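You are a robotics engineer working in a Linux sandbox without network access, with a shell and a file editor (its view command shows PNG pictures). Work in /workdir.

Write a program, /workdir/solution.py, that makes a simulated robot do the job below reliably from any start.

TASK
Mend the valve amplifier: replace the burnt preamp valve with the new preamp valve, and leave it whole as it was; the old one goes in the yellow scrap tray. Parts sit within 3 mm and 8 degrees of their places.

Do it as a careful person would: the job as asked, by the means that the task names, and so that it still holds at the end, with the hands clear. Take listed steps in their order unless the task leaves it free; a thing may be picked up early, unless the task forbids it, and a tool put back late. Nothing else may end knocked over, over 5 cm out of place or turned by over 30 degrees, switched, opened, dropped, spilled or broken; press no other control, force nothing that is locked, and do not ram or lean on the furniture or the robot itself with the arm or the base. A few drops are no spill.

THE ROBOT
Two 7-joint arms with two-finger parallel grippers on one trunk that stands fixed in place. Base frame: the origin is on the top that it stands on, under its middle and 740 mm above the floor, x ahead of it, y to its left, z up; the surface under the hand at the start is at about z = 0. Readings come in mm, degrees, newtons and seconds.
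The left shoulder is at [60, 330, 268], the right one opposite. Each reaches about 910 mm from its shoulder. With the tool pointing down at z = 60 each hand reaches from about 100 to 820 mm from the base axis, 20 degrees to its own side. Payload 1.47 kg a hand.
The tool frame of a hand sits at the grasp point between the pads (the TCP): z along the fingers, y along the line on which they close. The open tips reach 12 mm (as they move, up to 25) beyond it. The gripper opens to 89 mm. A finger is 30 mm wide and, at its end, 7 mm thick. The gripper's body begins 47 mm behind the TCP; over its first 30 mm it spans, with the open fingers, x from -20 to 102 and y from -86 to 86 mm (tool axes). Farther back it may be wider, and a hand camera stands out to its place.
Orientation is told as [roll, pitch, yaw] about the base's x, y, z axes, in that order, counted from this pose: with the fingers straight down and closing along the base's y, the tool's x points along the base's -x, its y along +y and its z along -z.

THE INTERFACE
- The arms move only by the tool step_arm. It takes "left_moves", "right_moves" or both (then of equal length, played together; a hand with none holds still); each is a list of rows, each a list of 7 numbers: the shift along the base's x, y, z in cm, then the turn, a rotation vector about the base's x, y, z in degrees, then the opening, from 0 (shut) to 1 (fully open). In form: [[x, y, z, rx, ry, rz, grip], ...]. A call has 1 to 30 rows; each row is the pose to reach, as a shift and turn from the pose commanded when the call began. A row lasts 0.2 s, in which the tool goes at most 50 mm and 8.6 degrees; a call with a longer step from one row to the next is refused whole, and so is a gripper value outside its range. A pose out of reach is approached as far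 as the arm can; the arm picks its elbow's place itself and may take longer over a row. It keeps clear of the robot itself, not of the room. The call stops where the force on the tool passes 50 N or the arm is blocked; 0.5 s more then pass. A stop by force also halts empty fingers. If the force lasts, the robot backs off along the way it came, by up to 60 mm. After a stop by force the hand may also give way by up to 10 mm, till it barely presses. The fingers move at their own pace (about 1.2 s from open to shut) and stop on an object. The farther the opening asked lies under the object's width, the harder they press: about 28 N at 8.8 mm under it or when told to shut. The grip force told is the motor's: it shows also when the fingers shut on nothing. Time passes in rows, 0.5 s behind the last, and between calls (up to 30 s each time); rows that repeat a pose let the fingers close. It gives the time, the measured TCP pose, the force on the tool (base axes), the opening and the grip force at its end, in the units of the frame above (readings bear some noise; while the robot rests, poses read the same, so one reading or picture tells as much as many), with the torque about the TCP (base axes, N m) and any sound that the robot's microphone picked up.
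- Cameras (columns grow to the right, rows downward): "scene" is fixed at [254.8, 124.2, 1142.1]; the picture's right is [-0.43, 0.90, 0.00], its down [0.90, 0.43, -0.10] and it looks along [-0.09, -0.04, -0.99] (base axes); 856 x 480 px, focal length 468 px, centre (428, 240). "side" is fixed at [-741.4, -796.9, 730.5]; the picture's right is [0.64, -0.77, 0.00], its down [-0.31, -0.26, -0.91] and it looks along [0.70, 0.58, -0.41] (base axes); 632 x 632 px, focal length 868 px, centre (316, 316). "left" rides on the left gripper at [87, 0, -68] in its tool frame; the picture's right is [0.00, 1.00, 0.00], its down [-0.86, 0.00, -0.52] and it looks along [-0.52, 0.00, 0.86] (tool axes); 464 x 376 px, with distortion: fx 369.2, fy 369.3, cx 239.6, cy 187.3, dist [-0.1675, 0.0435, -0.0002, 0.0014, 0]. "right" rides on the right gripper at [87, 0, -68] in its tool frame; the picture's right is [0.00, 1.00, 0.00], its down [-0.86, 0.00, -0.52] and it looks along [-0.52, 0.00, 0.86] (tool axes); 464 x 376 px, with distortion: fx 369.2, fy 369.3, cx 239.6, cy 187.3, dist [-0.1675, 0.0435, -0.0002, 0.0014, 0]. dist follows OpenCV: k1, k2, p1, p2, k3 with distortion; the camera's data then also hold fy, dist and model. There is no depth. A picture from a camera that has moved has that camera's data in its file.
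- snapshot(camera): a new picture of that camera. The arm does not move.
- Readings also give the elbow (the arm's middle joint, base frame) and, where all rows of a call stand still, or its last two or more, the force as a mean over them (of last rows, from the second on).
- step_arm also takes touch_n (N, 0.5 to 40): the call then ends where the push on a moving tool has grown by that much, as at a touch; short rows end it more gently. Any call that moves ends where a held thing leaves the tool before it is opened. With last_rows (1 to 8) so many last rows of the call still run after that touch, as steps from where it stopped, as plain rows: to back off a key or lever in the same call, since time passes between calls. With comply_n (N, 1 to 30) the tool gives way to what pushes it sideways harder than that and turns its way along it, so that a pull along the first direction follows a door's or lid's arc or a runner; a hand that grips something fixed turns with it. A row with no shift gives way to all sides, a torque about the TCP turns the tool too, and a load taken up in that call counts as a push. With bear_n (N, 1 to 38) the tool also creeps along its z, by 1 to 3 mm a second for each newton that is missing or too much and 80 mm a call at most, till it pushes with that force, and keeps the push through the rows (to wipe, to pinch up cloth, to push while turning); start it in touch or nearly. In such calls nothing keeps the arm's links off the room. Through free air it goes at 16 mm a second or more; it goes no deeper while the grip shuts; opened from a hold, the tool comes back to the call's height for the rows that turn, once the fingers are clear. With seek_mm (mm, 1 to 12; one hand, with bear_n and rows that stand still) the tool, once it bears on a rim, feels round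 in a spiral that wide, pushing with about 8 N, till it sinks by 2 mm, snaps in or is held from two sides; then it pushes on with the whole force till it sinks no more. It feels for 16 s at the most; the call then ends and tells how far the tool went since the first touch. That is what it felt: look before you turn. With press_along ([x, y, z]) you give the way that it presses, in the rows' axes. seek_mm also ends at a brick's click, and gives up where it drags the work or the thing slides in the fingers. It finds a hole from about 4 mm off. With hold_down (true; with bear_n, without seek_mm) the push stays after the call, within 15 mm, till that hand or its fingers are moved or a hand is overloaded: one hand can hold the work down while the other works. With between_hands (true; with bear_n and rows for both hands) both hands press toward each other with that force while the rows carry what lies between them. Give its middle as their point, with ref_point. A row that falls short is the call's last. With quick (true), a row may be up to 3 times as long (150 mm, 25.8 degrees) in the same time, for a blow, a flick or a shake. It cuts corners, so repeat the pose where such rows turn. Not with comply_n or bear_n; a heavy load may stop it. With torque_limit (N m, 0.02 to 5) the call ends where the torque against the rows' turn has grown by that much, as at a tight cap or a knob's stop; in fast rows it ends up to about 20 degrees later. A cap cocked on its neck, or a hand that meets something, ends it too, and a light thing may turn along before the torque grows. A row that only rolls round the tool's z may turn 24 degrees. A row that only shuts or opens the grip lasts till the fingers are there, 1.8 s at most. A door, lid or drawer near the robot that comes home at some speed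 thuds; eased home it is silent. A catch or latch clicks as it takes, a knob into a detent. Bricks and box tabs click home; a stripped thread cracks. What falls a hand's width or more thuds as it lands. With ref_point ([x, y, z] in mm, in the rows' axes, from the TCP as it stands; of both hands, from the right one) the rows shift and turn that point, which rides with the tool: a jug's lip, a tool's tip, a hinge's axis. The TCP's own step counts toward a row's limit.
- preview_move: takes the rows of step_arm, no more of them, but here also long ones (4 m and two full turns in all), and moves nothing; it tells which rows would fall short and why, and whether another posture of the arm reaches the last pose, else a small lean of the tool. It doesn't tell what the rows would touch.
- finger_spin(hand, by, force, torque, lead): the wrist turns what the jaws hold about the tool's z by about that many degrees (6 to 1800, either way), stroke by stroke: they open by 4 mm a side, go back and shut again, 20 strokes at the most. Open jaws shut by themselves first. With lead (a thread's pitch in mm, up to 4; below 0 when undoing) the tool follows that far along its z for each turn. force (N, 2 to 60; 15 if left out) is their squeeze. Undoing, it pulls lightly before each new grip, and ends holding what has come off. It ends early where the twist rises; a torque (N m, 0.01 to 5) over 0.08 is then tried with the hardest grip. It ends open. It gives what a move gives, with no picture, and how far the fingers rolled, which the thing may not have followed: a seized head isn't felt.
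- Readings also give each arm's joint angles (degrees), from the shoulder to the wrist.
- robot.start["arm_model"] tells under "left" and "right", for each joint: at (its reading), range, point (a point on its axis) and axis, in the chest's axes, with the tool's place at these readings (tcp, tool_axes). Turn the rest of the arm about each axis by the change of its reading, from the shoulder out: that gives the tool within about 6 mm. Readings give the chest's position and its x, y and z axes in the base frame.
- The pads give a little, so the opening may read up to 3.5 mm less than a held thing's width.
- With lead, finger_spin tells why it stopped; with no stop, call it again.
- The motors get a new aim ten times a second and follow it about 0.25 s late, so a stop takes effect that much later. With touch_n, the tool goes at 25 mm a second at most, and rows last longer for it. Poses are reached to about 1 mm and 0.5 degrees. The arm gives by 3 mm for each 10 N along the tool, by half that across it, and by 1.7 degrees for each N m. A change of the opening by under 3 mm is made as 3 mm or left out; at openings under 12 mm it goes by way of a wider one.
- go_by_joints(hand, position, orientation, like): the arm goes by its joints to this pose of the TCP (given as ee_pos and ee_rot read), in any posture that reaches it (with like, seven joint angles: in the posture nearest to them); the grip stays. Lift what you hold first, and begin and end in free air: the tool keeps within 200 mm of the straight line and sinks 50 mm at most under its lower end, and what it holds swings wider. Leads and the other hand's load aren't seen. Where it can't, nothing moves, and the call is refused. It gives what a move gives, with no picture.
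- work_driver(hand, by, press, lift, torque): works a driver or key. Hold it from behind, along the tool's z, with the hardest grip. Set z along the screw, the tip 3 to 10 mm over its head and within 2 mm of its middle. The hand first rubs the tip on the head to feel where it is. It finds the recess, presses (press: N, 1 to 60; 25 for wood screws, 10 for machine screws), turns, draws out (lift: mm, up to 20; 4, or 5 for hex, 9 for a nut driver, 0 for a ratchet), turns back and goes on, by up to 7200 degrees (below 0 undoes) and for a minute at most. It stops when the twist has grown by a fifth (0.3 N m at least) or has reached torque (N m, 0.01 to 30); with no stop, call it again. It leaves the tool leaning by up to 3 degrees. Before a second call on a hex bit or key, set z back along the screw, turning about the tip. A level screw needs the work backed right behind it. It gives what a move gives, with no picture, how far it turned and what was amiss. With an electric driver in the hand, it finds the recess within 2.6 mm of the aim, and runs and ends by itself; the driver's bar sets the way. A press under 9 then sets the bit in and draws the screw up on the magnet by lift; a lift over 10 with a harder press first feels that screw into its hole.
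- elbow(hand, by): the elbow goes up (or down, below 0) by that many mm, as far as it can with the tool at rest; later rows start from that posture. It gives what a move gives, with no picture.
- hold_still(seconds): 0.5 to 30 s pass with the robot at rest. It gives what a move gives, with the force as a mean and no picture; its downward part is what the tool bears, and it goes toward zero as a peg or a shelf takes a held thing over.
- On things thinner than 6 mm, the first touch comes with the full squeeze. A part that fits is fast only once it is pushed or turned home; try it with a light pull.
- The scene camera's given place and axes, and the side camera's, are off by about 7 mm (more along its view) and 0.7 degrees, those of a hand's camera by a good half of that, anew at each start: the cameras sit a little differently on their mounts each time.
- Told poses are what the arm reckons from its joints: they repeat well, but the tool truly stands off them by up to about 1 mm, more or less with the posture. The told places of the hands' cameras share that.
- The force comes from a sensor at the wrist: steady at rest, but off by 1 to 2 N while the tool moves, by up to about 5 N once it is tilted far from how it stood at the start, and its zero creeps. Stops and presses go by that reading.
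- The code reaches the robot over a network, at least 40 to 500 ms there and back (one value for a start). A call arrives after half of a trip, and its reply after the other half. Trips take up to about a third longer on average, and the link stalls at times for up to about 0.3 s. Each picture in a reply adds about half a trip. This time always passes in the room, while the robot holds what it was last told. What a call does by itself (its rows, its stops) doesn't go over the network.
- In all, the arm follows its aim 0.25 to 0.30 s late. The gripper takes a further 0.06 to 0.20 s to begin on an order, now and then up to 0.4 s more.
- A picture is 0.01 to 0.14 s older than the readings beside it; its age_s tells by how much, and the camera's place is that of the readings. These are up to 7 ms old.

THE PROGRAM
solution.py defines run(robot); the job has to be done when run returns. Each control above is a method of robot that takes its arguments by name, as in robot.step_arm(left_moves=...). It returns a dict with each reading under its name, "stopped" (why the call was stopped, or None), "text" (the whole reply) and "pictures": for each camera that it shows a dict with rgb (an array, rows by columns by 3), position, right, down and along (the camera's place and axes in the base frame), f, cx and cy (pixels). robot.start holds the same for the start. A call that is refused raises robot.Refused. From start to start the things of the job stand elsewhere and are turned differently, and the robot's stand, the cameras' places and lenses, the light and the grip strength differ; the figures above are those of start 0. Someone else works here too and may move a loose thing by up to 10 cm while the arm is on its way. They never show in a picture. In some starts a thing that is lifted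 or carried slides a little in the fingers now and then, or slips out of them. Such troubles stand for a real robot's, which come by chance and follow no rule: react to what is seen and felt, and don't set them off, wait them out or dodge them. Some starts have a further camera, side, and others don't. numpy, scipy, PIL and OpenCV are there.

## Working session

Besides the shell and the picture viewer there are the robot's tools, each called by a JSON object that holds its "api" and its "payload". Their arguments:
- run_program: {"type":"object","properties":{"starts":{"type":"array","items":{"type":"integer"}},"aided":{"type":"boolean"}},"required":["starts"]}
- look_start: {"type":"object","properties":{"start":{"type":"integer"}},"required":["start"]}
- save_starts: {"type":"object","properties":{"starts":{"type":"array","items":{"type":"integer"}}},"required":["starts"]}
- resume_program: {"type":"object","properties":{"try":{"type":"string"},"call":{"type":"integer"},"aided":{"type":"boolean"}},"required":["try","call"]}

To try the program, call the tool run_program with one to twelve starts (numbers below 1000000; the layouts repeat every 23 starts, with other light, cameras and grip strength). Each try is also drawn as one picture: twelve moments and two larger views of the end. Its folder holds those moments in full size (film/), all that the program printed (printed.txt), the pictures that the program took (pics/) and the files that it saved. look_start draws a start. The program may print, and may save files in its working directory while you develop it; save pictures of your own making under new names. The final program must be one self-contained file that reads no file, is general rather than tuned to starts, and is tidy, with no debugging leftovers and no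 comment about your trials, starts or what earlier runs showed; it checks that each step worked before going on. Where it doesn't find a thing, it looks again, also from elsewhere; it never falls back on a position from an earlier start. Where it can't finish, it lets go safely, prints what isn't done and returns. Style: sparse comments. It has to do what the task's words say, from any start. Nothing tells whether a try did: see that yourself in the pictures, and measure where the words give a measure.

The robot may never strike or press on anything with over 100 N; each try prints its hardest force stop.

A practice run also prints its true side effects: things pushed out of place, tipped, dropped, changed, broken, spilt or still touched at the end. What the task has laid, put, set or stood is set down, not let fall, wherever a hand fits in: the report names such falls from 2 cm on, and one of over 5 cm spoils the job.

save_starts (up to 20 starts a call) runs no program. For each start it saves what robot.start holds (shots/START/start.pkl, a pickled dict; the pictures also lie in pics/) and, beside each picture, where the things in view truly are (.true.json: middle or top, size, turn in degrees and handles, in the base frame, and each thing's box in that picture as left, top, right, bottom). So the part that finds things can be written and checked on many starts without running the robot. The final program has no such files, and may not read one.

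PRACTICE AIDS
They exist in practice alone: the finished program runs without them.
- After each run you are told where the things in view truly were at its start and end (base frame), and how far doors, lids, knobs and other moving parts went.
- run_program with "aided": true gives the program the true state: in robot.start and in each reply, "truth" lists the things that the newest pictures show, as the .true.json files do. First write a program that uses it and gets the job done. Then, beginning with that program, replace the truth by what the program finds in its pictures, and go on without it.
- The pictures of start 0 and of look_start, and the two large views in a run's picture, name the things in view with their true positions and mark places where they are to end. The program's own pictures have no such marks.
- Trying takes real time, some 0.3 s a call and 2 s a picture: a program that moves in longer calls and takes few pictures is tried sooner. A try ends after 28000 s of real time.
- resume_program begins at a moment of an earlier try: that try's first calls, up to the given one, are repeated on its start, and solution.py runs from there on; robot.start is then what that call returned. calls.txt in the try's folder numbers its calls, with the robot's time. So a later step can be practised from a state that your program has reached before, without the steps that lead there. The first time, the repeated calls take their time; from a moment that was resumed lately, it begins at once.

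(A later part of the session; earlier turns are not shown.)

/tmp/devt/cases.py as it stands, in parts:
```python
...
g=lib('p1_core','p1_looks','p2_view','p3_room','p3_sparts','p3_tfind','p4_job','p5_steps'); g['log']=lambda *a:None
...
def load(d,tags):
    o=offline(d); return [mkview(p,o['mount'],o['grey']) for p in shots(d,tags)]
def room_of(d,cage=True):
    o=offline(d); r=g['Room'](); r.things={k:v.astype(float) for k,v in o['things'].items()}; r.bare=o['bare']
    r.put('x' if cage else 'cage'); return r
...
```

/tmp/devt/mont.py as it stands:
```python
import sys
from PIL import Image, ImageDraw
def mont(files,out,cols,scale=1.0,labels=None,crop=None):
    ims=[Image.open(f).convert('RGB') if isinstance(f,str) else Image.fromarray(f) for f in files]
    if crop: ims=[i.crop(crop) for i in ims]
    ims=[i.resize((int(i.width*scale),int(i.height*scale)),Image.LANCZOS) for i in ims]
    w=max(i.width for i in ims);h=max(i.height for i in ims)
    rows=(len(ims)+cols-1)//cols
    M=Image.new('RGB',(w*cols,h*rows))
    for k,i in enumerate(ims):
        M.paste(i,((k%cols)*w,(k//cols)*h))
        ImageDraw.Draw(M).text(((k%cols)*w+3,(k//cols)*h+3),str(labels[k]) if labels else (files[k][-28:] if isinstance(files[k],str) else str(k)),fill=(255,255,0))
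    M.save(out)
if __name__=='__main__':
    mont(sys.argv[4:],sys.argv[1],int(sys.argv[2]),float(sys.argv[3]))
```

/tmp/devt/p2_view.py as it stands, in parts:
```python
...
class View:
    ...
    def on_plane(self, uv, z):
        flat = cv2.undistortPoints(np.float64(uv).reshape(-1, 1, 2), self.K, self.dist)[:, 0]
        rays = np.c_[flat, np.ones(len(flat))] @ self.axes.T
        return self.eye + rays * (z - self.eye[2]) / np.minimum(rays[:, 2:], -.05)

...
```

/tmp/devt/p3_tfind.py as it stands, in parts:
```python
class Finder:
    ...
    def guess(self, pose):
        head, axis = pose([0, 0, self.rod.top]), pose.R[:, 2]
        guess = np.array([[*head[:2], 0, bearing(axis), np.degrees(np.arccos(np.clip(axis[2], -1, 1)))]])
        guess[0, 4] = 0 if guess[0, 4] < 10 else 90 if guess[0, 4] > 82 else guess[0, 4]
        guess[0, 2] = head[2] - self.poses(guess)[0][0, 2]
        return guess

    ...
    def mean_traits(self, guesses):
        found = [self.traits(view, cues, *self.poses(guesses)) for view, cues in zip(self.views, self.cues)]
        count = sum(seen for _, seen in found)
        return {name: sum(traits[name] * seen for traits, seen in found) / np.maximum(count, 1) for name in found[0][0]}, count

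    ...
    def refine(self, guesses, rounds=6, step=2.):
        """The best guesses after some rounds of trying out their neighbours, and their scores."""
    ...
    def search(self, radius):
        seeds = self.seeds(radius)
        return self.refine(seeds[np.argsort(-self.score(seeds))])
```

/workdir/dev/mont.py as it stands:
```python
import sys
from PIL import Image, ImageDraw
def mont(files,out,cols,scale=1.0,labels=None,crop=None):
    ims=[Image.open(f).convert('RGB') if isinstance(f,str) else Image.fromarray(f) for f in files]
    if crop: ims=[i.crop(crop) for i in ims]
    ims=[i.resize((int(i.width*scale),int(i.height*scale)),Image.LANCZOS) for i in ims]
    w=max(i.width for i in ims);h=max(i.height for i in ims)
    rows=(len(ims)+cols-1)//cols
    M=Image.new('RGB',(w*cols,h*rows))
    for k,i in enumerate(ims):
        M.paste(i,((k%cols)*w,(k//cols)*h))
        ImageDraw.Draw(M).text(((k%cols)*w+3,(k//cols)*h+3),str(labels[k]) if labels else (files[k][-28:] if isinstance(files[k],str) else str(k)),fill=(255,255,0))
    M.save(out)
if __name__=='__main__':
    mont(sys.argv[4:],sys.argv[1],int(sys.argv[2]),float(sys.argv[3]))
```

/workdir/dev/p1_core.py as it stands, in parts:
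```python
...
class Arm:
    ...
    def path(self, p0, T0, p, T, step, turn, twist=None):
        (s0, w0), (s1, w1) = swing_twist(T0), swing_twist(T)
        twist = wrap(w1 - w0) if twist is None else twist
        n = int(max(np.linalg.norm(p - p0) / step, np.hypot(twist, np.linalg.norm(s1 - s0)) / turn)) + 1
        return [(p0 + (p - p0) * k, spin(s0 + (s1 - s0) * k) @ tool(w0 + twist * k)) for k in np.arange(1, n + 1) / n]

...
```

```bash
cd /workdir/runs; sed -n "200,275p" 040_start268/log.txt | cut -c1-200 | grep -v preview | head -90; ls 040_start268 | head -60
```

```text
187 step l t 280.1 [161.7, 632.2, 57.7] [0.1, 43.8, -105.3] F [0.1, 0.3, -0.4] M [0.01, 0.02, 0.0] w 26.0 J [-24, -22, -60, 169, -158, 23, 140]  
188 elbo l t 281.6 [161.8, 632.4, 57.6] [0.0, 43.7, -105.3] F [0.0, 0.1, -0.1] M [0.0, 0.0, -0.02] w 26.0 J [-46, -14, -29, 168, -166, 19, 161] {'by': 120} ['left hand out of reach, approached as far 
190 step l t 286.8 [146.9, 653.0, 274.8] [0.0, 0.2, -15.2] F [-0.2, 0.0, -0.4] M [0.01, -0.01, 0.0] w 26.0 J [-41, -32, -27, 135, -14, 74, 104]  
192 step l t 289.3 [146.5, 652.5, 244.6] [-0.1, -46.3, -15.0] F [0.0, -0.3, 0.0] M [0.02, 0.0, 0.05] w 26.0 J [-28, -38, -63, 138, 12, 69, 76]  
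193 elbo l t 290.8 [146.6, 652.3, 244.7] [-0.1, -46.0, -15.1] F [-0.2, -0.1, 0.0] M [-0.01, -0.03, 0.03] w 26.0 J [-57, -19, -41, 137, 30, 77, 58] {'by': 120} ['left hand out of reach, approached as f
195 step l t 293.0 [146.3, 652.8, 70.7] [0.0, -46.0, -15.1] F [-0.4, 0.0, 0.3] M [-0.01, -0.02, 0.03] w 26.0 J [-53, 11, -45, 142, 53, 67, 25]  
196 step l t 296.1 [146.7, 652.9, 43.0] [0.1, -46.0, -15.1] F [-0.3, 0.0, 0.7] M [0.01, -0.05, 0.05] w 26.0 J [-55, 17, -43, 141, 58, 68, 20] {'touch_n': 2} ["stopped in row 12 (left hand): the force 
197 step l t 297.4 [146.7, 652.9, 43.0] [0.1, -46.0, -15.1] F [-0.2, -0.1, 0.1] M [-0.01, -0.04, 0.04] w 39.6 J [-55, 17, -43, 141, 58, 68, 20]  
198 step l t 299.3 [147.0, 652.0, 91.2] [0.1, -46.0, -15.1] F [-0.2, -0.6, 0.1] M [0.04, -0.04, 0.08] w 39.6 J [-52, 6, -46, 143, 49, 67, 30]  
199 step l t 304.4 [146.4, 652.8, 91.2] [0.1, -46.0, -15.1] F [-0.4, -0.1, 0.1] M [-0.01, -0.06, 0.03] w 43.6 J [-52, 6, -46, 143, 49, 67, 30]  
200 elbo l t 305.4 [146.4, 652.8, 91.2] [0.1, -46.0, -15.1] F [-0.6, -0.3, -0.2] M [0.0, -0.12, 0.06] w 43.6 J [-52, 6, -46, 143, 49, 67, 30] {'by': 120} ['left hand out of reach, approached as far as
202 step l t 308.0 [165.0, 647.9, 91.7] [0.0, -0.1, -15.0] F [-0.1, 0.0, -0.5] M [0.0, -0.02, 0.02] w 43.6 J [-53, -12, -19, 154, -6, 37, 98]  
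grasp 13.68 44 [164.95 647.98  49.51] [  0.    -0.   -15.09]
203 snap shield_over
refit shield 1 [ 2.19  0.29 -0.    0.    0.    0.  ] 0.17 | T [164.0, 648.0, 29.0] -12.0 180
204 step l t 309.6 [164.7, 647.7, 151.7] [0.1, -0.2, -15.0] F [0.4, 0.2, 0.2] M [-0.02, 0.06, 0.0] w 43.6 J [-54, -21, -17, 150, -8, 50, 99]  
205 step l t 310.7 [164.8, 647.7, 151.5] [0.1, -0.2, -15.0] F [-0.1, 0.1, 0.2] M [0.0, -0.02, 0.01] w 55.6 J [-54, -21, -17, 150, -8, 50, 99]  
207 step l t 313.7 [159.1, 535.9, 247.5] [0.2, 0.0, 25.1] F [0.0, 0.2, -0.1] M [-0.01, 0.0, 0.01] w 55.6 J [-62, -52, -1, 154, -1, 77, 141]  
208 snap shield_far
210 step l t 315.9 [81.5, 646.8, 247.5] [0.0, 0.1, 0.0] F [0.1, 0.0, 0.0] M [0.01, 0.0, 0.01] w 55.6 J [-61, -33, -20, 141, -12, 70, 105]  
211 snap shield_far
213 step l t 320.6 [185.4, 728.0, 247.9] [0.0, -0.1, -105.0] F [-0.1, 0.2, 0.1] M [-0.02, -0.03, 0.01] w 55.6 J [-34, -13, -35, 124, -8, 66, 9]  
214 snap shield_far
215 elbo l t 324.2 [185.5, 728.0, 247.8] [0.0, -0.1, -104.9] F [0.0, 0.0, -0.1] M [0.01, 0.0, 0.01] w 55.6 J [-34, -13, -35, 124, -8, 66, 9] {'by': 120} ['left hand out of reach, approached as far as 
217 step l t 328.6 [6.6, 619.3, 268.7] [0.2, 0.2, 15.0] F [0.1, 0.0, -0.2] M [0.0, 0.02, 0.01] w 55.6 J [-72, -40, -21, 142, -14, 76, 109]  
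218 snap shield_far
220 step l t 333.1 [39.2, 712.9, 245.4] [0.3, 0.0, -89.9] F [-0.2, -0.1, -0.1] M [0.03, -0.04, 0.0] w 55.6 J [-39, -26, -47, 130, -20, 69, 14]  
221 snap shield_far
222 elbo l t 334.8 [39.1, 712.8, 245.6] [0.3, 0.0, -89.8] F [0.2, -0.2, -0.4] M [0.04, 0.03, 0.01] w 55.6 J [-65, -19, -24, 131, -8, 66, 4] {'by': 120} ['left hand out of reach, approached as far as t
224 step l t 338.5 [123.2, 630.7, 245.8] [-0.1, 0.0, 180.0] F [0.5, 0.3, -0.1] M [-0.04, 0.07, 0.01] w 55.6 J [-46, -37, -25, 143, -16, 71, -62]  
225 snap shield_far
227 step l t 344.1 [249.3, 502.3, 245.4] [0.2, 0.2, -89.8] F [-0.1, 0.0, 0.3] M [0.01, -0.01, 0.01] w 55.6 J [-58, -46, 12, 151, 9, 74, 37]  
228 snap shield_far
230 step l t 350.0 [250.3, 353.1, 245.7] [-0.1, 0.0, 107.2] F [-0.4, 0.3, 0.0] M [-0.03, -0.04, 0.01] w 55.6 J [0, -62, -4, 158, -3, 83, -74]  
231 step l t 351.5 [250.8, 337.1, 245.2] [-0.1, 0.0, 89.9] F [0.1, 0.2, -0.2] M [-0.01, 0.02, 0.01] w 55.6 J [5, -62, -5, 158, -4, 84, -86]  
232 snap shield_far
234 step l t 353.7 [179.4, 419.6, 268.3] [-0.2, 0.2, 80.2] F [0.2, -0.3, -0.2] M [0.06, 0.03, 0.01] w 55.6 J [0, -77, -17, 155, -17, 100, -107]  
235 snap shield_far
237 step l t 358.4 [195.9, 430.5, 211.8] [0.2, -0.1, 129.9] F [0.0, -0.2, -0.2] M [0.06, 0.0, 0.01] w 55.6 J [-15, -71, -15, 165, -14, 86, -69]  
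238 snap shield_far
240 step l t 364.2 [17.1, 500.6, 245.7] [0.0, -0.2, -75.0] F [-0.1, -0.1, 0.1] M [0.03, -0.01, 0.01] w 55.6 J [-79, -68, -15, 158, -14, 89, 19]  
241 snap shield_far
243 step l t 368.6 [-26.1, 469.6, 310.9] [-0.1, 0.1, 35.0] F [0.1, 0.5, -0.4] M [-0.05, 0.02, 0.02] w 55.6 J [-118, -64, -1, 148, -1, 96, 96]  
244 snap shield_far
246 step l t 373.6 [399.2, 536.0, 245.5] [-0.1, -0.1, -4.9] F [-0.3, 0.2, -0.1] M [-0.02, -0.04, 0.02] w 55.6 J [-104, -35, 61, 127, 32, 74, 116]  
247 snap shield_far
248 elbo l t 375.2 [398.6, 536.4, 244.5] [0.0, -0.2, -4.8] F [0.0, -0.3, -0.2] M [0.05, -0.01, 0.01] w 55.6 J [-77, -19, 41, 129, 14, 66, 131] {'by': 120} ['left hand out of reach, approached as far a
250 step l t 377.6 [400.1, 688.3, 245.0] [0.0, -0.2, -44.8] F [0.0, -0.4, -0.3] M [0.07, 0.0, 0.01] w 55.6 J [-79, 4, 33, 109, -2, 66, 90]  
251 snap shield_far
253 step l t 381.7 [483.7, 654.9, 268.2] [-0.1, -0.1, -135.1] F [-0.2, 0.1, 0.0] M [-0.01, -0.04, 0.01] w 55.6 J [-76, 15, 44, 96, -11, 73, 15]  
254 snap shield_far
255 elbo l t 384.2 [483.5, 655.1, 268.2] [-0.1, -0.1, -135.1] F [-0.1, 0.1, -0.1] M [-0.01, -0.02, 0.01] w 55.6 J [-76, 15, 44, 96, -11, 73, 15] {'by': 120} ['left hand out of reach, approached as far
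257 step l t 387.7 [417.2, 491.3, 245.4] [0.2, 0.2, -60.1] F [0.1, 0.2, 0.1] M [-0.01, 0.01, 0.01] w 55.6 J [-76, -23, 46, 129, 17, 67, 80]  
258 snap shield_far
259 elbo l t 389.1 [417.5, 491.5, 245.6] [0.2, 0.2, -60.2] F [0.2, 0.2, -0.1] M [-0.01, 0.03, 0.02] w 55.6 J [-67, -20, 38, 129, 13, 66, 83] {'by': 120} ['left hand out of reach, approached as far as 
261 step l t 393.3 [539.4, 442.2, 245.3] [-0.1, -0.1, -165.1] F [0.0, -0.1, -0.1] M [0.03, -0.01, 0.02] w 55.6 J [-52, 4, 40, 109, -3, 66, 4]  
262 snap shield_far
263 elbo l t 394.6 [539.4, 442.3, 245.4] [-0.1, -0.1, -165.0] F [0.0, 0.2, 0.0] M [0.0, 0.0, 0.01] w 55.6 J [-52, 4, 40, 109, -3, 66, 4] {'by': 120} ['left hand out of reach, approached as far as the 
265 step l t 398.1 [469.7, 386.7, 267.8] [0.0, 0.0, 104.9] F [0.2, 0.1, 0.1] M [0.01, 0.02, 0.01] w 55.6 J [-47, -15, 35, 123, 9, 69, -90]  
266 snap shield_far
267 elbo l t 400.6 [469.8, 386.7, 267.8] [0.0, 0.0, 105.0] F [0.1, -0.2, -0.1] M [0.04, 0.02, 0.01] w 55.6 J [-47, -15, 35, 122, 9, 69, -90] {'by': 120} ['left hand out of reach, approached as far as 
269 step l t 403.2 [321.9, 169.1, 245.3] [0.2, 0.1, 150.0] F [0.1, 0.0, 0.2] M [0.01, 0.02, 0.02] w 55.6 J [-32, -54, 47, 141, 37, 84, -35]  
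270 snap shield_far
271 elbo l t 405.1 [322.2, 169.5, 245.2] [0.3, 0.0, 149.9] F [-0.2, 0.0, -0.3] M [0.02, -0.04, 0.01] w 55.6 J [13, -34, 14, 143, 9, 69, -7] {'by': 120} ['left hand out of reach, approached as far as t
273 step l t 409.3 [191.5, 150.3, 245.0] [-0.1, -0.2, 45.2] F [-0.4, 0.2, -0.3] M [-0.01, -0.05, 0.02] w 55.6 J [49, -53, 3, 155, 2, 78, -83]  
274 snap shield_far
276 step l t 411.5 [213.7, 270.3, 268.4] [-0.1, -0.1, 20.1] F [0.1, 0.1, -0.2] M [0.0, 0.01, 0.01] w 55.6 J [49, -71, -15, 155, -14, 94, -116]  
277 snap shield_far
279 step l t 416.6 [-29.9, 191.8, 268.7] [0.1, -0.3, -64.8] F [0.2, 0.1, 0.0] M [0.0, 0.02, 0.01] w 55.6 J [99, -70, 12, 155, 11, 93, -139]  
280 snap shield_far
282 step l t 421.9 [31.1, 175.5, 268.1] [-0.2, 0.0, 75.3] F [-0.2, 0.3, 0.1] M [-0.04, -0.02, 0.01] w 55.6 J [48, -81, 24, 154, 24, 104, -45]  
283 snap shield_far
285 step l t 428.2 [148.5, 188.6, 245.2] [0.0, 0.0, -129.9] F [-0.3, -0.4, 0.0] M [0.07, -0.05, 0.01] w 55.6 J [17, -76, 23, 158, 22, 96, 75]  
286 snap shield_far
TROUBLE the shield is nowhere to be seen | T [164.0, 648.0, 29.0] -12.0 180
287 step l t 430.8 [148.6, 188.7, 260.4] [0.0, 0.0, -130.0] F [-0.1, 0.2, 0.2] M [-0.02, -0.01, 0.0] w 55.6 J [16, -75, 22, 155, 21, 97, 75]  
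calls.txt
film
film.png
log.txt
pics
pics.pkl
printed.txt
solution.py
v005_survey.png
v007_survey.png
v009_survey.png
v012_cage_round.png
v015_cage_round.png
v018_cage_round.png
v022_cage_over.png
v026_cage_grip.png
v037_shield_over.png
v041_shield_grip.png
v052_burnt_valve_over.png
v059_tray.png
v067_tray.png
v070_tray.png
v074_new_valve_far.png
v077_new_valve_far.png
v080_new_valve_far.png
v083_new_valve_near.png
v086_new_valve_near.png
v089_new_valve_near.png
v092_new_valve_near.png
v096_new_valve_over.png
v100_new_valve_grip.png
v104_socket.png
v111_new_valve_home.png
v113_new_valve_home.png
v117_shield_over.png
v121_shield_grip.png
v129_shield_far.png
v132_shield_far.png
v135_shield_far.png
v138_shield_near.png
v142_shield_near.png
v145_shield_near.png
v169_shield_over.png
v183_shield_over.png
v203_shield_over.png
v208_shield_far.png
v211_shield_far.png
v214_shield_far.png
v218_shield_far.png
v221_shield_far.png
v225_shield_far.png
v228_shield_far.png
v232_shield_far.png
v235_shield_far.png
v238_shield_far.png
v241_shield_far.png
v244_shield_far.png
v247_shield_far.png
v251_shield_far.png
v254_shield_far.png
```

```bash
cd /workdir/runs/040_start268; python3 -c "
import cv2,numpy as np
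n=['v138_shield_near','v142_shield_near','v145_shield_near','v169_shield_over','v183_shield_over','v203_shield_over','v208_shield_far','v211_shield_far','v214_shield_far']
im=[cv2.imread(x+'.png') for x in n]
cv2.imwrite('/tmp/m.png',np.vstack([np.hstack(im[i:i+3]) for i in (0,3,6)]))
"; cd ../040_start271; python3 -c "
import cv2,numpy as np
n=['v083_new_valve_near','v086_new_valve_near','v099_new_valve_over','v104_new_valve_far','v107_new_valve_far','v110_new_valve_far','v113_new_valve_near','v116_new_valve_near','v122_new_valve_near']
im=[cv2.imread(x+'.png') for x in n]
cv2.imwrite('/tmp/m2.png',np.vstack([np.hstack(im[i:i+3]) for i in (0,3,6)]))
"
```

```text
(no output)
```

View /tmp/m.png

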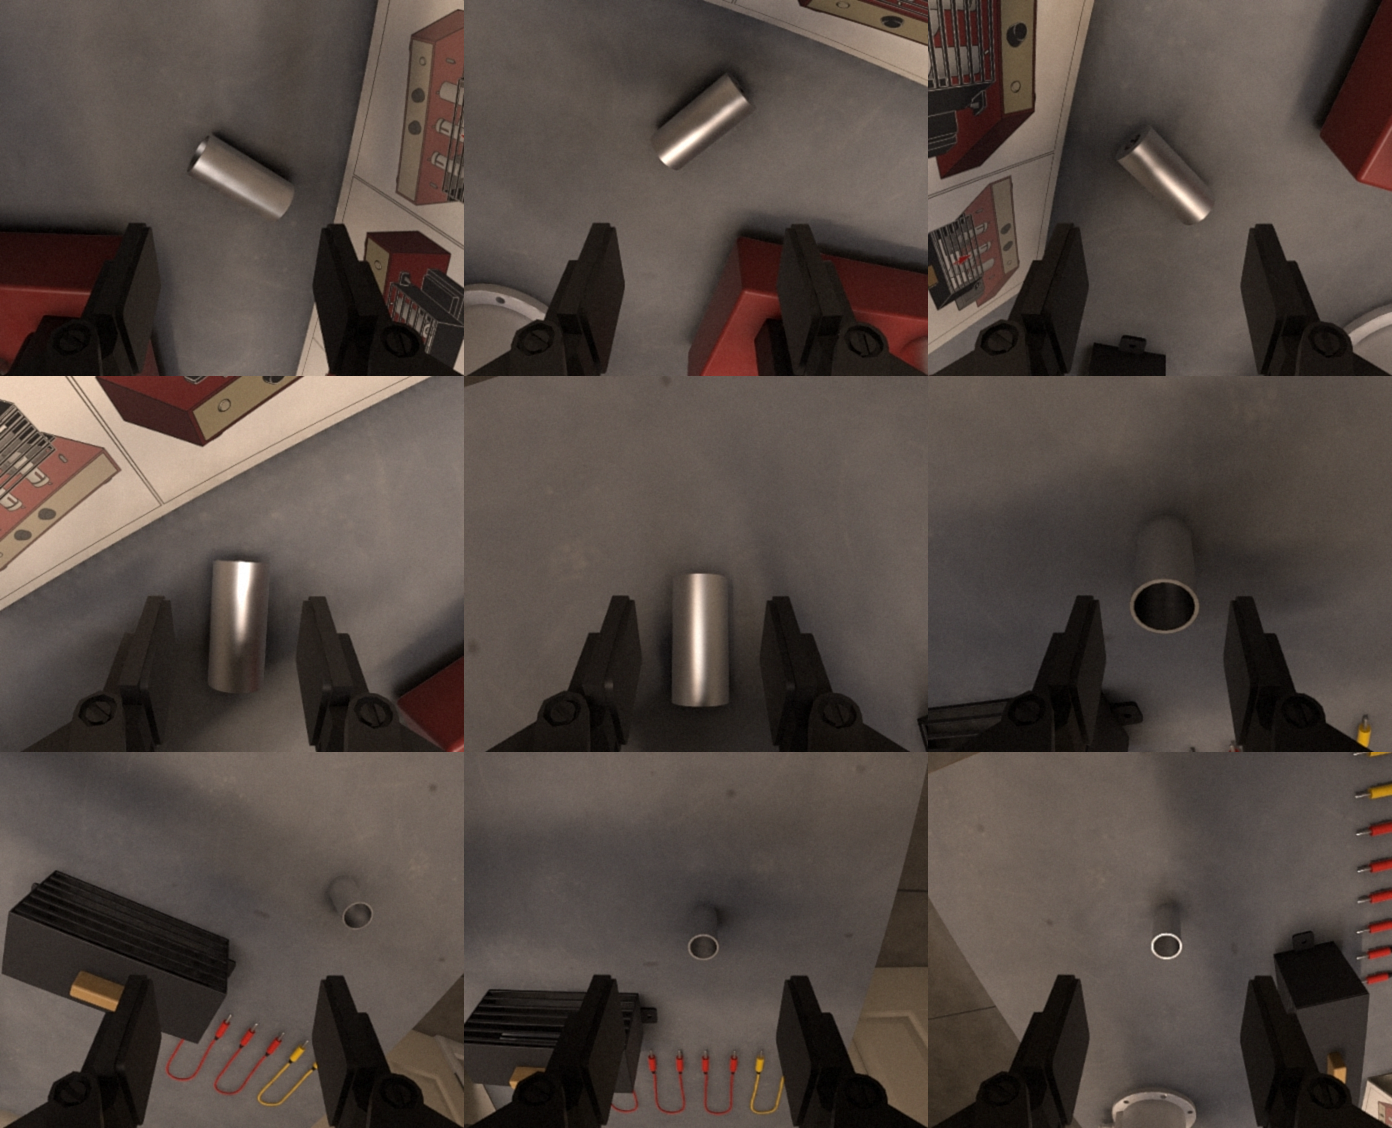

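View /tmp/m2.png

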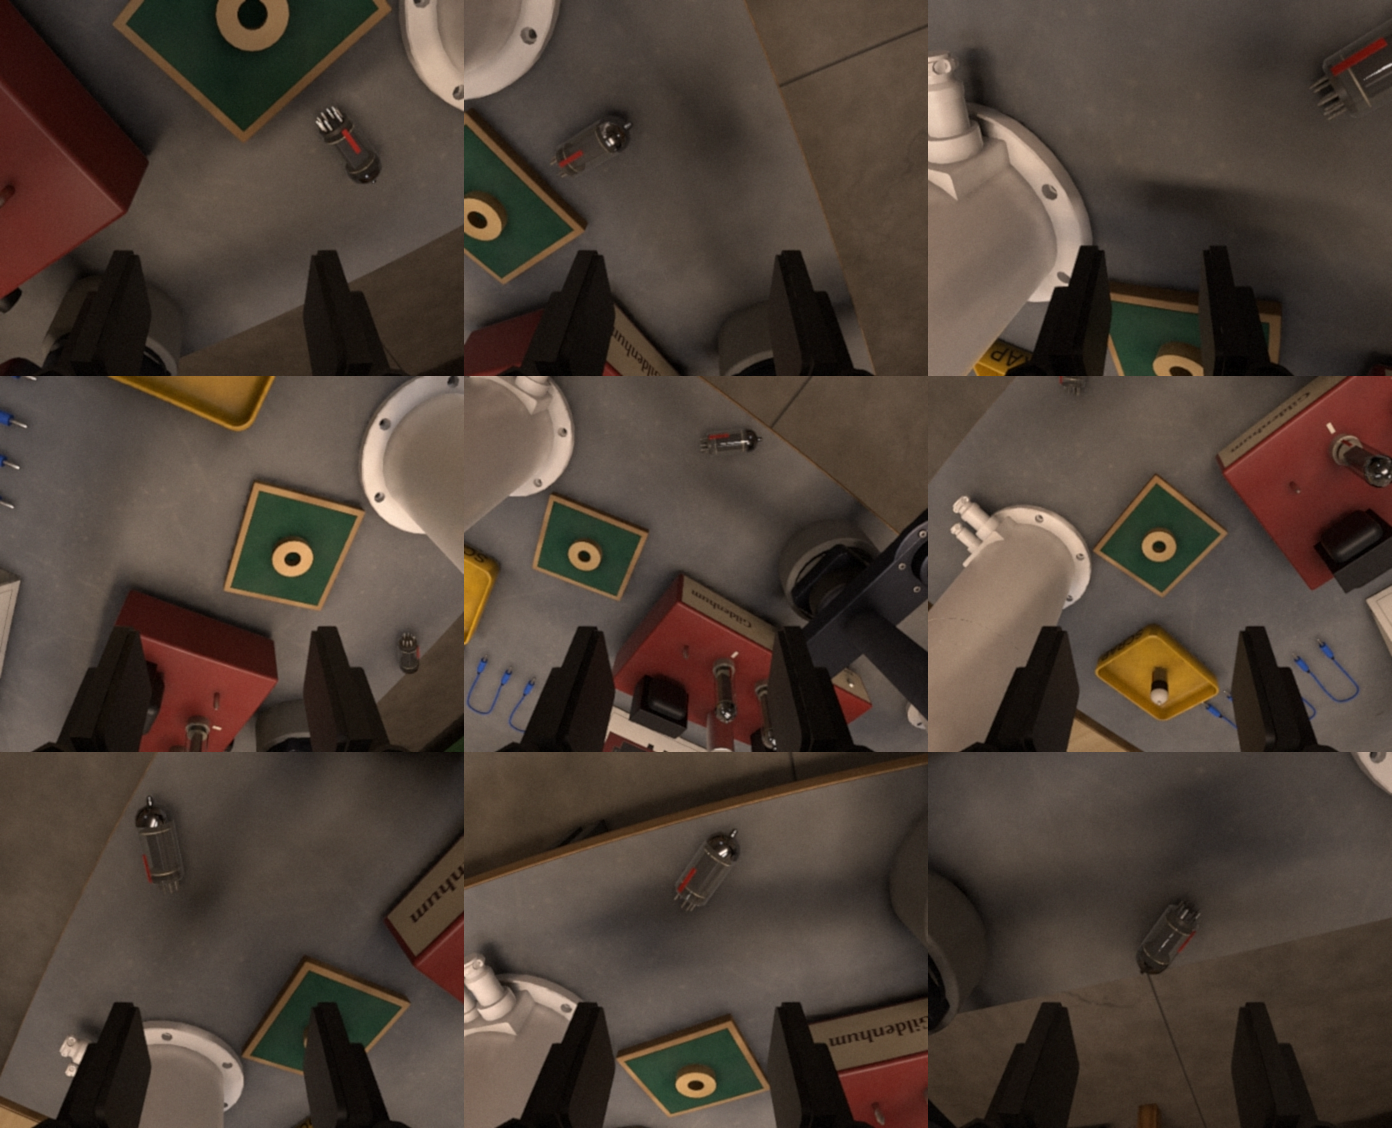

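```bash
cd /workdir/dev; cat cases.py | head -80; cat hook_drop.py
```

```text
import sys,pickle,os; sys.path.insert(0,'/workdir/dev')
from ds import *
import types
g=lib('p1_core','p1_looks','p2_view','p3_room','p3_sparts','p3_tfind','p4_job','p5_steps'); g['log']=lambda *a:None
N={'v':'new preamp valve','d':'new preamp valve','s':'valve shield','o':'burnt preamp valve'}
START=pickle.load(open('/workdir/shots/0/start.pkl','rb'))
def offline(d):
    """mount, grey, room things for a run"""
    f=f'/tmp/cache_{d}.pkl'
    if os.path.exists(f): return pickle.load(open(f,'rb'))
    S=[p for p in shots(d) if p['tag']=='survey']
    job=g['Job'](types.SimpleNamespace(start=START))
    job.shots=[(p['pic'],np.array(p['pos'],float),g['camera_axes'](p['pic'])@TOLD[1].T) for p in S]; job.told=TOLD
    pictures=[s[0] for s in job.shots]; job.mount=g['measure_mount'](pictures,TOLD); job.grey=np.median([g['light_and_hue'](p['rgb'])[1] for p in pictures],(0,1,2))
    far=job.map_table(); near=[mkview(p,job.mount,job.grey) for p in shots(d,['cage_round','cage'])[:3]]
    try: job.align(far,near); job.map_table()
    except g['Trouble'] as e: print(d,'no align',len(near))
    out=dict(mount=job.mount,grey=job.grey,things={k:v.astype(np.float16) for k,v in job.room.things.items()},bare=job.room.bare)
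    pickle.dump(out,open(f,'wb')); return out
def mkview(p,mount,grey):
    q=p['pic']; T=np.array([q[k] for k in('right','down','along')]).T@TOLD[1].T
    v=g['View'](q,np.array(p['pos'],float),T,mount,p['w'],grey); v.info=p; return v
def load(d,tags):
    o=offline(d); return [mkview(p,o['mount'],o['grey']) for p in shots(d,tags)]
def room_of(d,cage=True):
    o=offline(d); r=g['Room'](); r.things={k:v.astype(float) for k,v in o['things'].items()}; r.bare=o['bare']
    r.put('x' if cage else 'cage'); return r
RUNS=[d.split('/')[-1] for d in sorted(glob.glob('/workdir/runs/01[0-4]_*'))]
def cases(runs=RUNS):
    for d in runs:
        P=pickle.load(open(f'/workdir/runs/{d}/pics.pkl','rb'))
        for k in 'vsod':
            T=[t for p in P if p['tag'] in(k+'far',k+'near') for t in p['truth'] if t['name']==N[k]]
            if T: yield d,k,T[-1]

MODE='rod'
def hook(job):
    rng=np.random.default_rng(int(job.robot.start['pictures']['left']['rgb'].sum()))
    spy=job.robot; real=spy.__getattr__('step_arm')
    if MODE=='cage': plan=[['cage',0,int(rng.integers(19,29))]]
    else: plan=[[n,int(rng.integers(0,2)) if n=='shield' else 0,int(rng.integers(6,34))] for n in rng.choice(['shield','burnt valve','new valve'],2,replace=False)]
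    log('PLAN',plan); st=dict(last=None,count={})
    def step(**kw):
        part=job.held; rows=kw['left_moves']
        if part is not st['last'] and part: st['count'][part.name]=st['count'].get(part.name,-1)+1
        st['last']=part
        for pl in plan:
            if part and pl[0]==part.name and st['count'][part.name]>=pl[1] and len(kw)==1 and rows[0][6]==0 and len(rows)>2:
                if pl[2]>=len(rows): pl[2]-=len(rows); continue
                k=pl[2]; plan.remove(pl)
                rows=rows[:k]+[r[:6]+[(part.span+12)/OPEN] for r in (rows+rows[-1:]*2)[k:k+2]]
                real(left_moves=rows); o=real(left_moves=[[0,0,0,0,0,0,0]]); log('DROP',part.name,o['left_ee_pos'])
                return dict(o,stopped='left the tool')
        return real(**kw)
    spy.step_arm=step
    if MODE=='cage':
        def stop():
            raise SystemExit
        job.take_shield_off=job.scrap_old_valve=job.fit_new_valve=job.put_shield_on=job.put_cage_on=lambda:None
```

View /workdir/runs/040_start271/film.png

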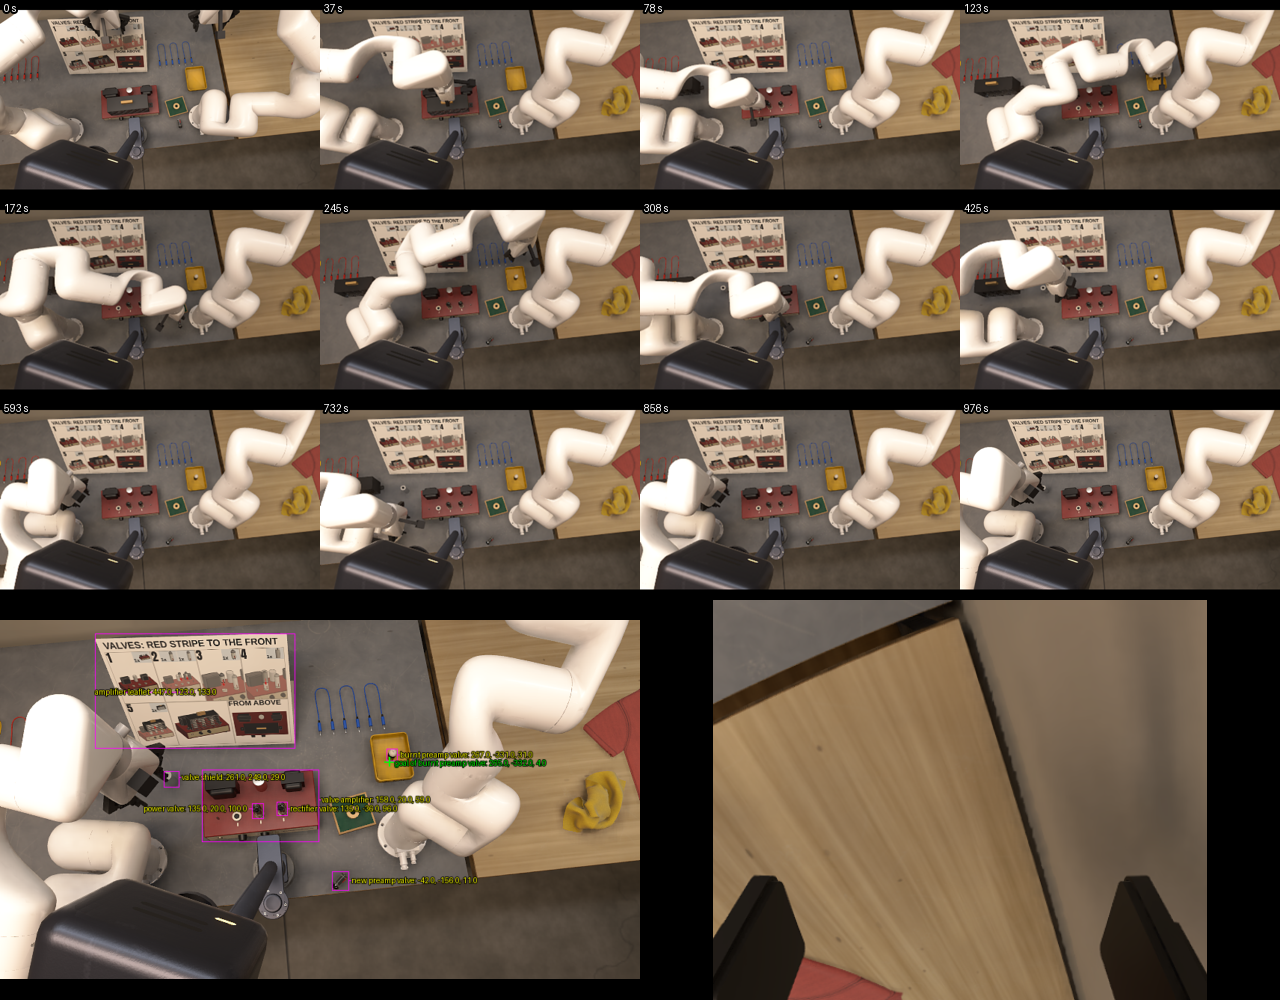

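```bash
cd /workdir/dev; cat ds.py | head -40; cat > t_flip.py <<'E'
from cases import *
import sys
runs=sorted(glob.glob('/workdir/runs/0[1-4]*_start*'))
for d in runs:
    d=d.split('/')[-1]
    if not os.path.exists(f'/workdir/runs/{d}/pics.pkl'): continue
    P=pickle.load(open(f'/workdir/runs/{d}/pics.pkl','rb'))
    groups=[];prev=None
    for p in P:
        if p['tag'] in('shield_near','snear'):
            if prev not in('shield_near','snear') or len(groups[-1])>=3: groups.append([])
            groups[-1].append(p['n'])
        prev=p['tag']
    if not groups: continue
    V={v.info['n']:v for v in load(d,['shield_near','snear'])}
    for G in groups:
        views=[V[n] for n in G]
        T=[t for v in views for t in (v.info['truth'] or []) if t['name']=='valve shield']
        if not T or abs(T[-1]['tilt']-90)>5: continue
        t=T[-1]; c=np.array(t['centre'],float)
        rod=g['Shield'](); room=room_of(d,False); F=g['Finder'](rod,views,room,c)
        if min(np.linalg.norm(v.on_plane(np.array([[240,187.]]),c[2])[0]-c) for v in views)>70: continue
        gs,sc=F.search(45)
        pose=F.pose(gs[0]); flip=pose@g['Pose']([0,0,57],g['spin']([180,0,0]))
        g2,s2=F.refine(F.guess(flip).repeat(6,0),4,1.)
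        tr,_=F.mean_traits(np.r_[gs[:1],g2[:1]])
        print(d,G,'T',t['centre'],t['yaw'],'found',gs[0].round(0),round(sc[0],1),'flip',g2[0].round(0),round(s2[0],1),'hole',tr['hole'].round(2),'mouth',tr['mouth'].round(2),flush=True)
E
OMP_NUM_THREADS=1 timeout 550 python3 t_flip.py
```

```text
import pickle,glob,numpy as np,cv2,sys
sys.path.insert(0,'/workdir/dev')
from cam import Cam
from mont import mont
def shots(d,tags=None):
    d=glob.glob('/workdir/runs/'+d)[0]; out=[]
    for p in pickle.load(open(d+'/pics.pkl','rb')):
        if tags and p['tag'] not in tags: continue
        if p['cam']!='left' and not tags: continue
        q=dict(p['pic']); q['rgb']=cv2.imread(f"{d}/v{p['n']:03d}_{p['tag']}.png")[...,::-1].copy()
        p['pic']=q; p['c']=Cam(q); p['run']=d.split('/')[-1]
        p['t']={t['name']+('_top' if 'top' in t else ''):t for t in p['truth'] or []}
        out.append(p)
    return out
def crop(p,X,mm=45,size=220,gain=1.6,img=None):
    c=p['c']; u,v=c.px(X)[0]; r=mm*369/np.linalg.norm(np.array(X)-c.o); s=size/(2*r)
    M=np.array([[s,0,size/2-s*u],[0,s,size/2-s*v]])
    im=cv2.warpAffine(c.rgb if img is None else img,M,(size,size),flags=cv2.INTER_CUBIC)
    return np.clip(im*float(gain),0,255).astype(np.uint8)
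FULL=['008_start1','009_start3','009_start7','009_start10','009_start13','009_start16']
ALL=FULL+['009_start5','009_start18','009_start19']
import os
def lib(*parts):
    g={}
    exec(''.join(open(f'/workdir/dev/{p}.py').read() for p in parts),g); return g
def told_of(d):
    n=int(d.split('start')[1]); s=pickle.load(open(f'/workdir/shots/{n}/start.pkl','rb')); return s
def draw(view,curves,gain=1.5,scale=2,col=(0,255,0)):
    im=cv2.resize(np.clip(view.rgb*gain,0,255).astype(np.uint8),None,fx=scale,fy=scale,interpolation=cv2.INTER_CUBIC)
    for pts in curves:
        for u,v in view.pixel(pts):
            if abs(u)<2000 and abs(v)<2000: cv2.circle(im,(int((u+.5)*scale*16-8),int((v+.5)*scale*16-8)),16,col,-1,cv2.LINE_AA,4)
    return im
TOLD=(np.array([86.5,0,-68.]),np.array([[0,1,0],[-.8560,0,-.5170],[-.5170,0,.8560]]).T)
def view_of(g,p,mount=TOLD):
    q=p['pic']; T=np.array([q[k] for k in('right','down','along')]).T@TOLD[1].T
    return g['View'](q,np.array(p['pos'],float),T,mount,p['w'])
def views_of(g,d,tags=None):
    S=shots(d); m=g['measure_mount']([p['pic'] for p in S if p['w']>88 and p['tag'] in('survey','vfar','cage')],TOLD)
    out=[]
013_start11 [105, 108, 112] T [145.0, 278.0, 13.0] -131.0 found [167. 258.   0. 317.  90.] 0.4 flip [123. 295.  -0. 138.  90.] -1.2 hole [0.3 0. ] mouth [-0.06  0.16]
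013_start2 [102, 105, 108] T [255.0, 244.0, 13.0] -53.0 found [277. 260.   0.  37.  90.] 0.3 flip [ 234.  227.   -0. -144.   90.] -0.3 hole [0.28 0.  ] mouth [-0.02  0.39]
013_start23 [106, 109, 112] T [354.0, 252.0, 13.0] 23.0 found [345. 280.   0.  97.  90.] -2.9 flip [351. 224.  -0. -85.  90.] -3.4 hole [ 0.22 -0.06] mouth [0.16 0.2 ]
013_start5 [99, 103, 106] T [241.0, 229.0, 13.0] -24.0 found [231. 203.   0. 247.  90.] 1.8 flip [252. 253.  -0.  66.  90.] -1.1 hole [0.27 0.14] mouth [0.27 0.18]
013_start8 [100, 103, 106] T [234.0, 250.0, 13.0] -19.0 found [244. 276.   0.  70.  90.] 0.5 flip [ 225.  225.   -0. -112.   90.] -1.1 hole [ 0.27 -0.03] mouth [0.27 0.26]
019_start60 [135, 138, 141] T [264.0, -137.0, 13.0] 18.0 found [ 271. -163.    0.  287.   90.] 0.9 flip [ 253. -111.   -0.  112.   90.] 0.0 hole [0.28 0.1 ] mouth [0.23 0.29]
019_start61 [150, 153, 156] T [316.0, 7.0, 13.0] 138.0 found [299. -14.   0. 228.  90.] 0.3 flip [336.  27.  -0.  49.  90.] -1.4 hole [0.22 0.  ] mouth [-0.03  0.03]
019_start61 [174, 177, 180] T [316.0, 7.0, 13.0] 138.0 found [299. -14.   0. 228.  90.] 0.9 flip [335.  27.  -0.  49.  90.] -2.3 hole [ 0.27 -0.05] mouth [0.22 0.06]
019_start63 [195, 198, 201] T [221.0, -318.0, 17.0] 5.0 found [ 217. -293.    4.   96.   90.] -0.6 flip [ 226. -348.    4.  -77.   90.] -2.8 hole [ 0. -0.] mouth [ 0.3  -0.11]
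019_start64 [89, 93, 97] T [222.0, -137.0, 13.0] 103.0 found [ 251. -132.    0.    8.   90.] -1.0 flip [ 196. -141.   -0. -169.   90.] -1.4 hole [ 0.   -0.02] mouth [-0.08  0.08]
019_start65 [98, 101, 104] T [246.0, -230.0, 13.0] 104.0 found [ 217. -235.    0.  192.   90.] -0.1 flip [ 272. -225.   -0.   13.   90.] -1.6 hole [-0.07  0.08] mouth [ 0.29 -0.02]
019_start65 [142, 145, 148] T [146.0, -237.0, 25.0] 45.0 found [ 126. -218.   12.  132.   90.] 0.8 flip [ 162. -257.   12.  -48.   90.] 0.5 hole [0.03 0.02] mouth [0.29 0.36]
019_start66 [203, 206, 209] T [223.0, -114.0, 13.0] 166.0 found [ 218. -139.    0.  258.   90.] 1.0 flip [231. -87.  -0.  76.  90.] 0.6 hole [-0.01  0.02] mouth [0.14 0.3 ]
019_start66 [235, 238, 241] T [246.0, -108.0, 13.0] -75.0 found [ 220. -117.    0.  196.   90.] 0.4 flip [ 272. -101.   -0.   14.   90.] -2.3 hole [0.23 0.06] mouth [0.31 0.11]
019_start67 [136, 139, 142] T [325.0, -121.0, 13.0] -81.0 found [ 353. -119.    0.    8.   90.] -0.4 flip [ 299. -126.   -0. -173.   90.] -1.1 hole [ 0.   -0.03] mouth [0.34 0.12]
027_start78 [148, 152, 155] T [274.0, 200.0, 13.0] 29.0 found [288. 176.   0. 299.  90.] 0.3 flip [261. 224.  -0. 120.  90.] -0.4 hole [ 0.2  -0.01] mouth [0.1  0.22]
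027_start78 [174, 177, 180] T [213.0, 273.0, 13.0] -140.0 found [232. 253.   0. 311.  90.] -0.2 flip [196. 293.  -0. 130.  90.] -1.3 hole [-0.    0.02] mouth [0.23 0.28]
027_start78 [198, 201, 204] T [213.0, 273.0, 13.0] -140.0 found [232. 252.   0. 310.  90.] -0.2 flip [199. 295.  -0. 125.  90.] -2.7 hole [0.27 0.03] mouth [0.29 0.18]
027_start78 [223, 226, 229] T [213.0, 273.0, 13.0] -140.0 found [232. 253.   0. 310.  90.] -0.1 flip [198. 295.  -0. 128.  90.] -2.7 hole [0.27 0.06] mouth [0.28 0.2 ]
027_start78 [247, 250, 253] T [213.0, 273.0, 13.0] -140.0 found [232. 253.   0. 310.  90.] -0.1 flip [198. 295.  -0. 127.  90.] -2.7 hole [0.27 0.04] mouth [0.29 0.16]
027_start78 [271, 274, 277] T [213.0, 273.0, 13.0] -140.0 found [233. 253.   0. 310.  90.] -0.1 flip [198. 295.  -0. 125.  90.] -2.7 hole [0.27 0.03] mouth [0.29 0.19]
027_start78 [296, 299, 302] T [213.0, 273.0, 13.0] -140.0 found [232. 253.   0. 310.  90.] -0.1 flip [198. 295.  -0. 127.  90.] -2.6 hole [0.27 0.04] mouth [0.28 0.18]
027_start78 [320, 323, 326] T [213.0, 273.0, 13.0] -140.0 found [232. 253.   0. 311.  90.] -0.1 flip [198. 295.  -0. 127.  90.] -2.8 hole [0.27 0.03] mouth [0.28 0.18]
027_start78 [344, 347, 350] T [213.0, 273.0, 13.0] -140.0 found [233. 253.   0. 310.  90.] 0.0 flip [198. 295.  -0. 128.  90.] -2.6 hole [0.27 0.05] mouth [0.29 0.18]
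030_start3 [250, 253, 256] T [136.0, 600.0, 13.0] 74.0 found [110. 609.   0. 163.  90.] 1.0 flip [163. 589.  -0. -25.  90.] -1.9 hole [0.29 0.17] mouth [0.27 0.19]
031_start207 [59, 62, 65] T [283.0, 265.0, 13.0] -34.0 found [268. 243.   0. 235.  90.] 0.3 flip [299. 287.  -0.  57.  90.] -0.6 hole [-0.03  0.09] mouth [0.46 0.12]
031_start207 [83, 86, 89] T [283.0, 265.0, 13.0] -34.0 found [300. 288.   0.  56.  90.] 0.7 flip [ 267.  244.   -0. -127.   90.] -1.0 hole [0.25 0.06] mouth [0.26 0.27]
035_start256 [165, 168, 171] T [259.0, 312.0, 13.0] -2.0 found [261. 340.   0.  88.  90.] 0.6 flip [258. 286.  -0. -94.  90.] -0.8 hole [0.25 0.02] mouth [0.26 0.39]
035_start256 [207, 210, 213] T [165.0, 703.0, 13.0] 74.0 found [139. 711.   0. 163.  90.] 0.1 flip [190. 695.  -0. -16.  90.] -1.8 hole [0.28 0.17] mouth [0.22 0.13]
035_start256 [233, 236, 239] T [165.0, 703.0, 13.0] 74.0 found [138. 711.   0. 163.  90.] 0.2 flip [190. 693.  -0. -21.  90.] -2.0 hole [0.28 0.14] mouth [0.25 0.15]
040_start268 [138, 142, 145] T [312.0, 205.0, 13.0] -124.0 found [289. 220.   0. 148.  90.] -0.6 flip [336. 191.  -0. -34.  90.] -1.6 hole [-0.01  0.03] mouth [0.38 0.11]
```

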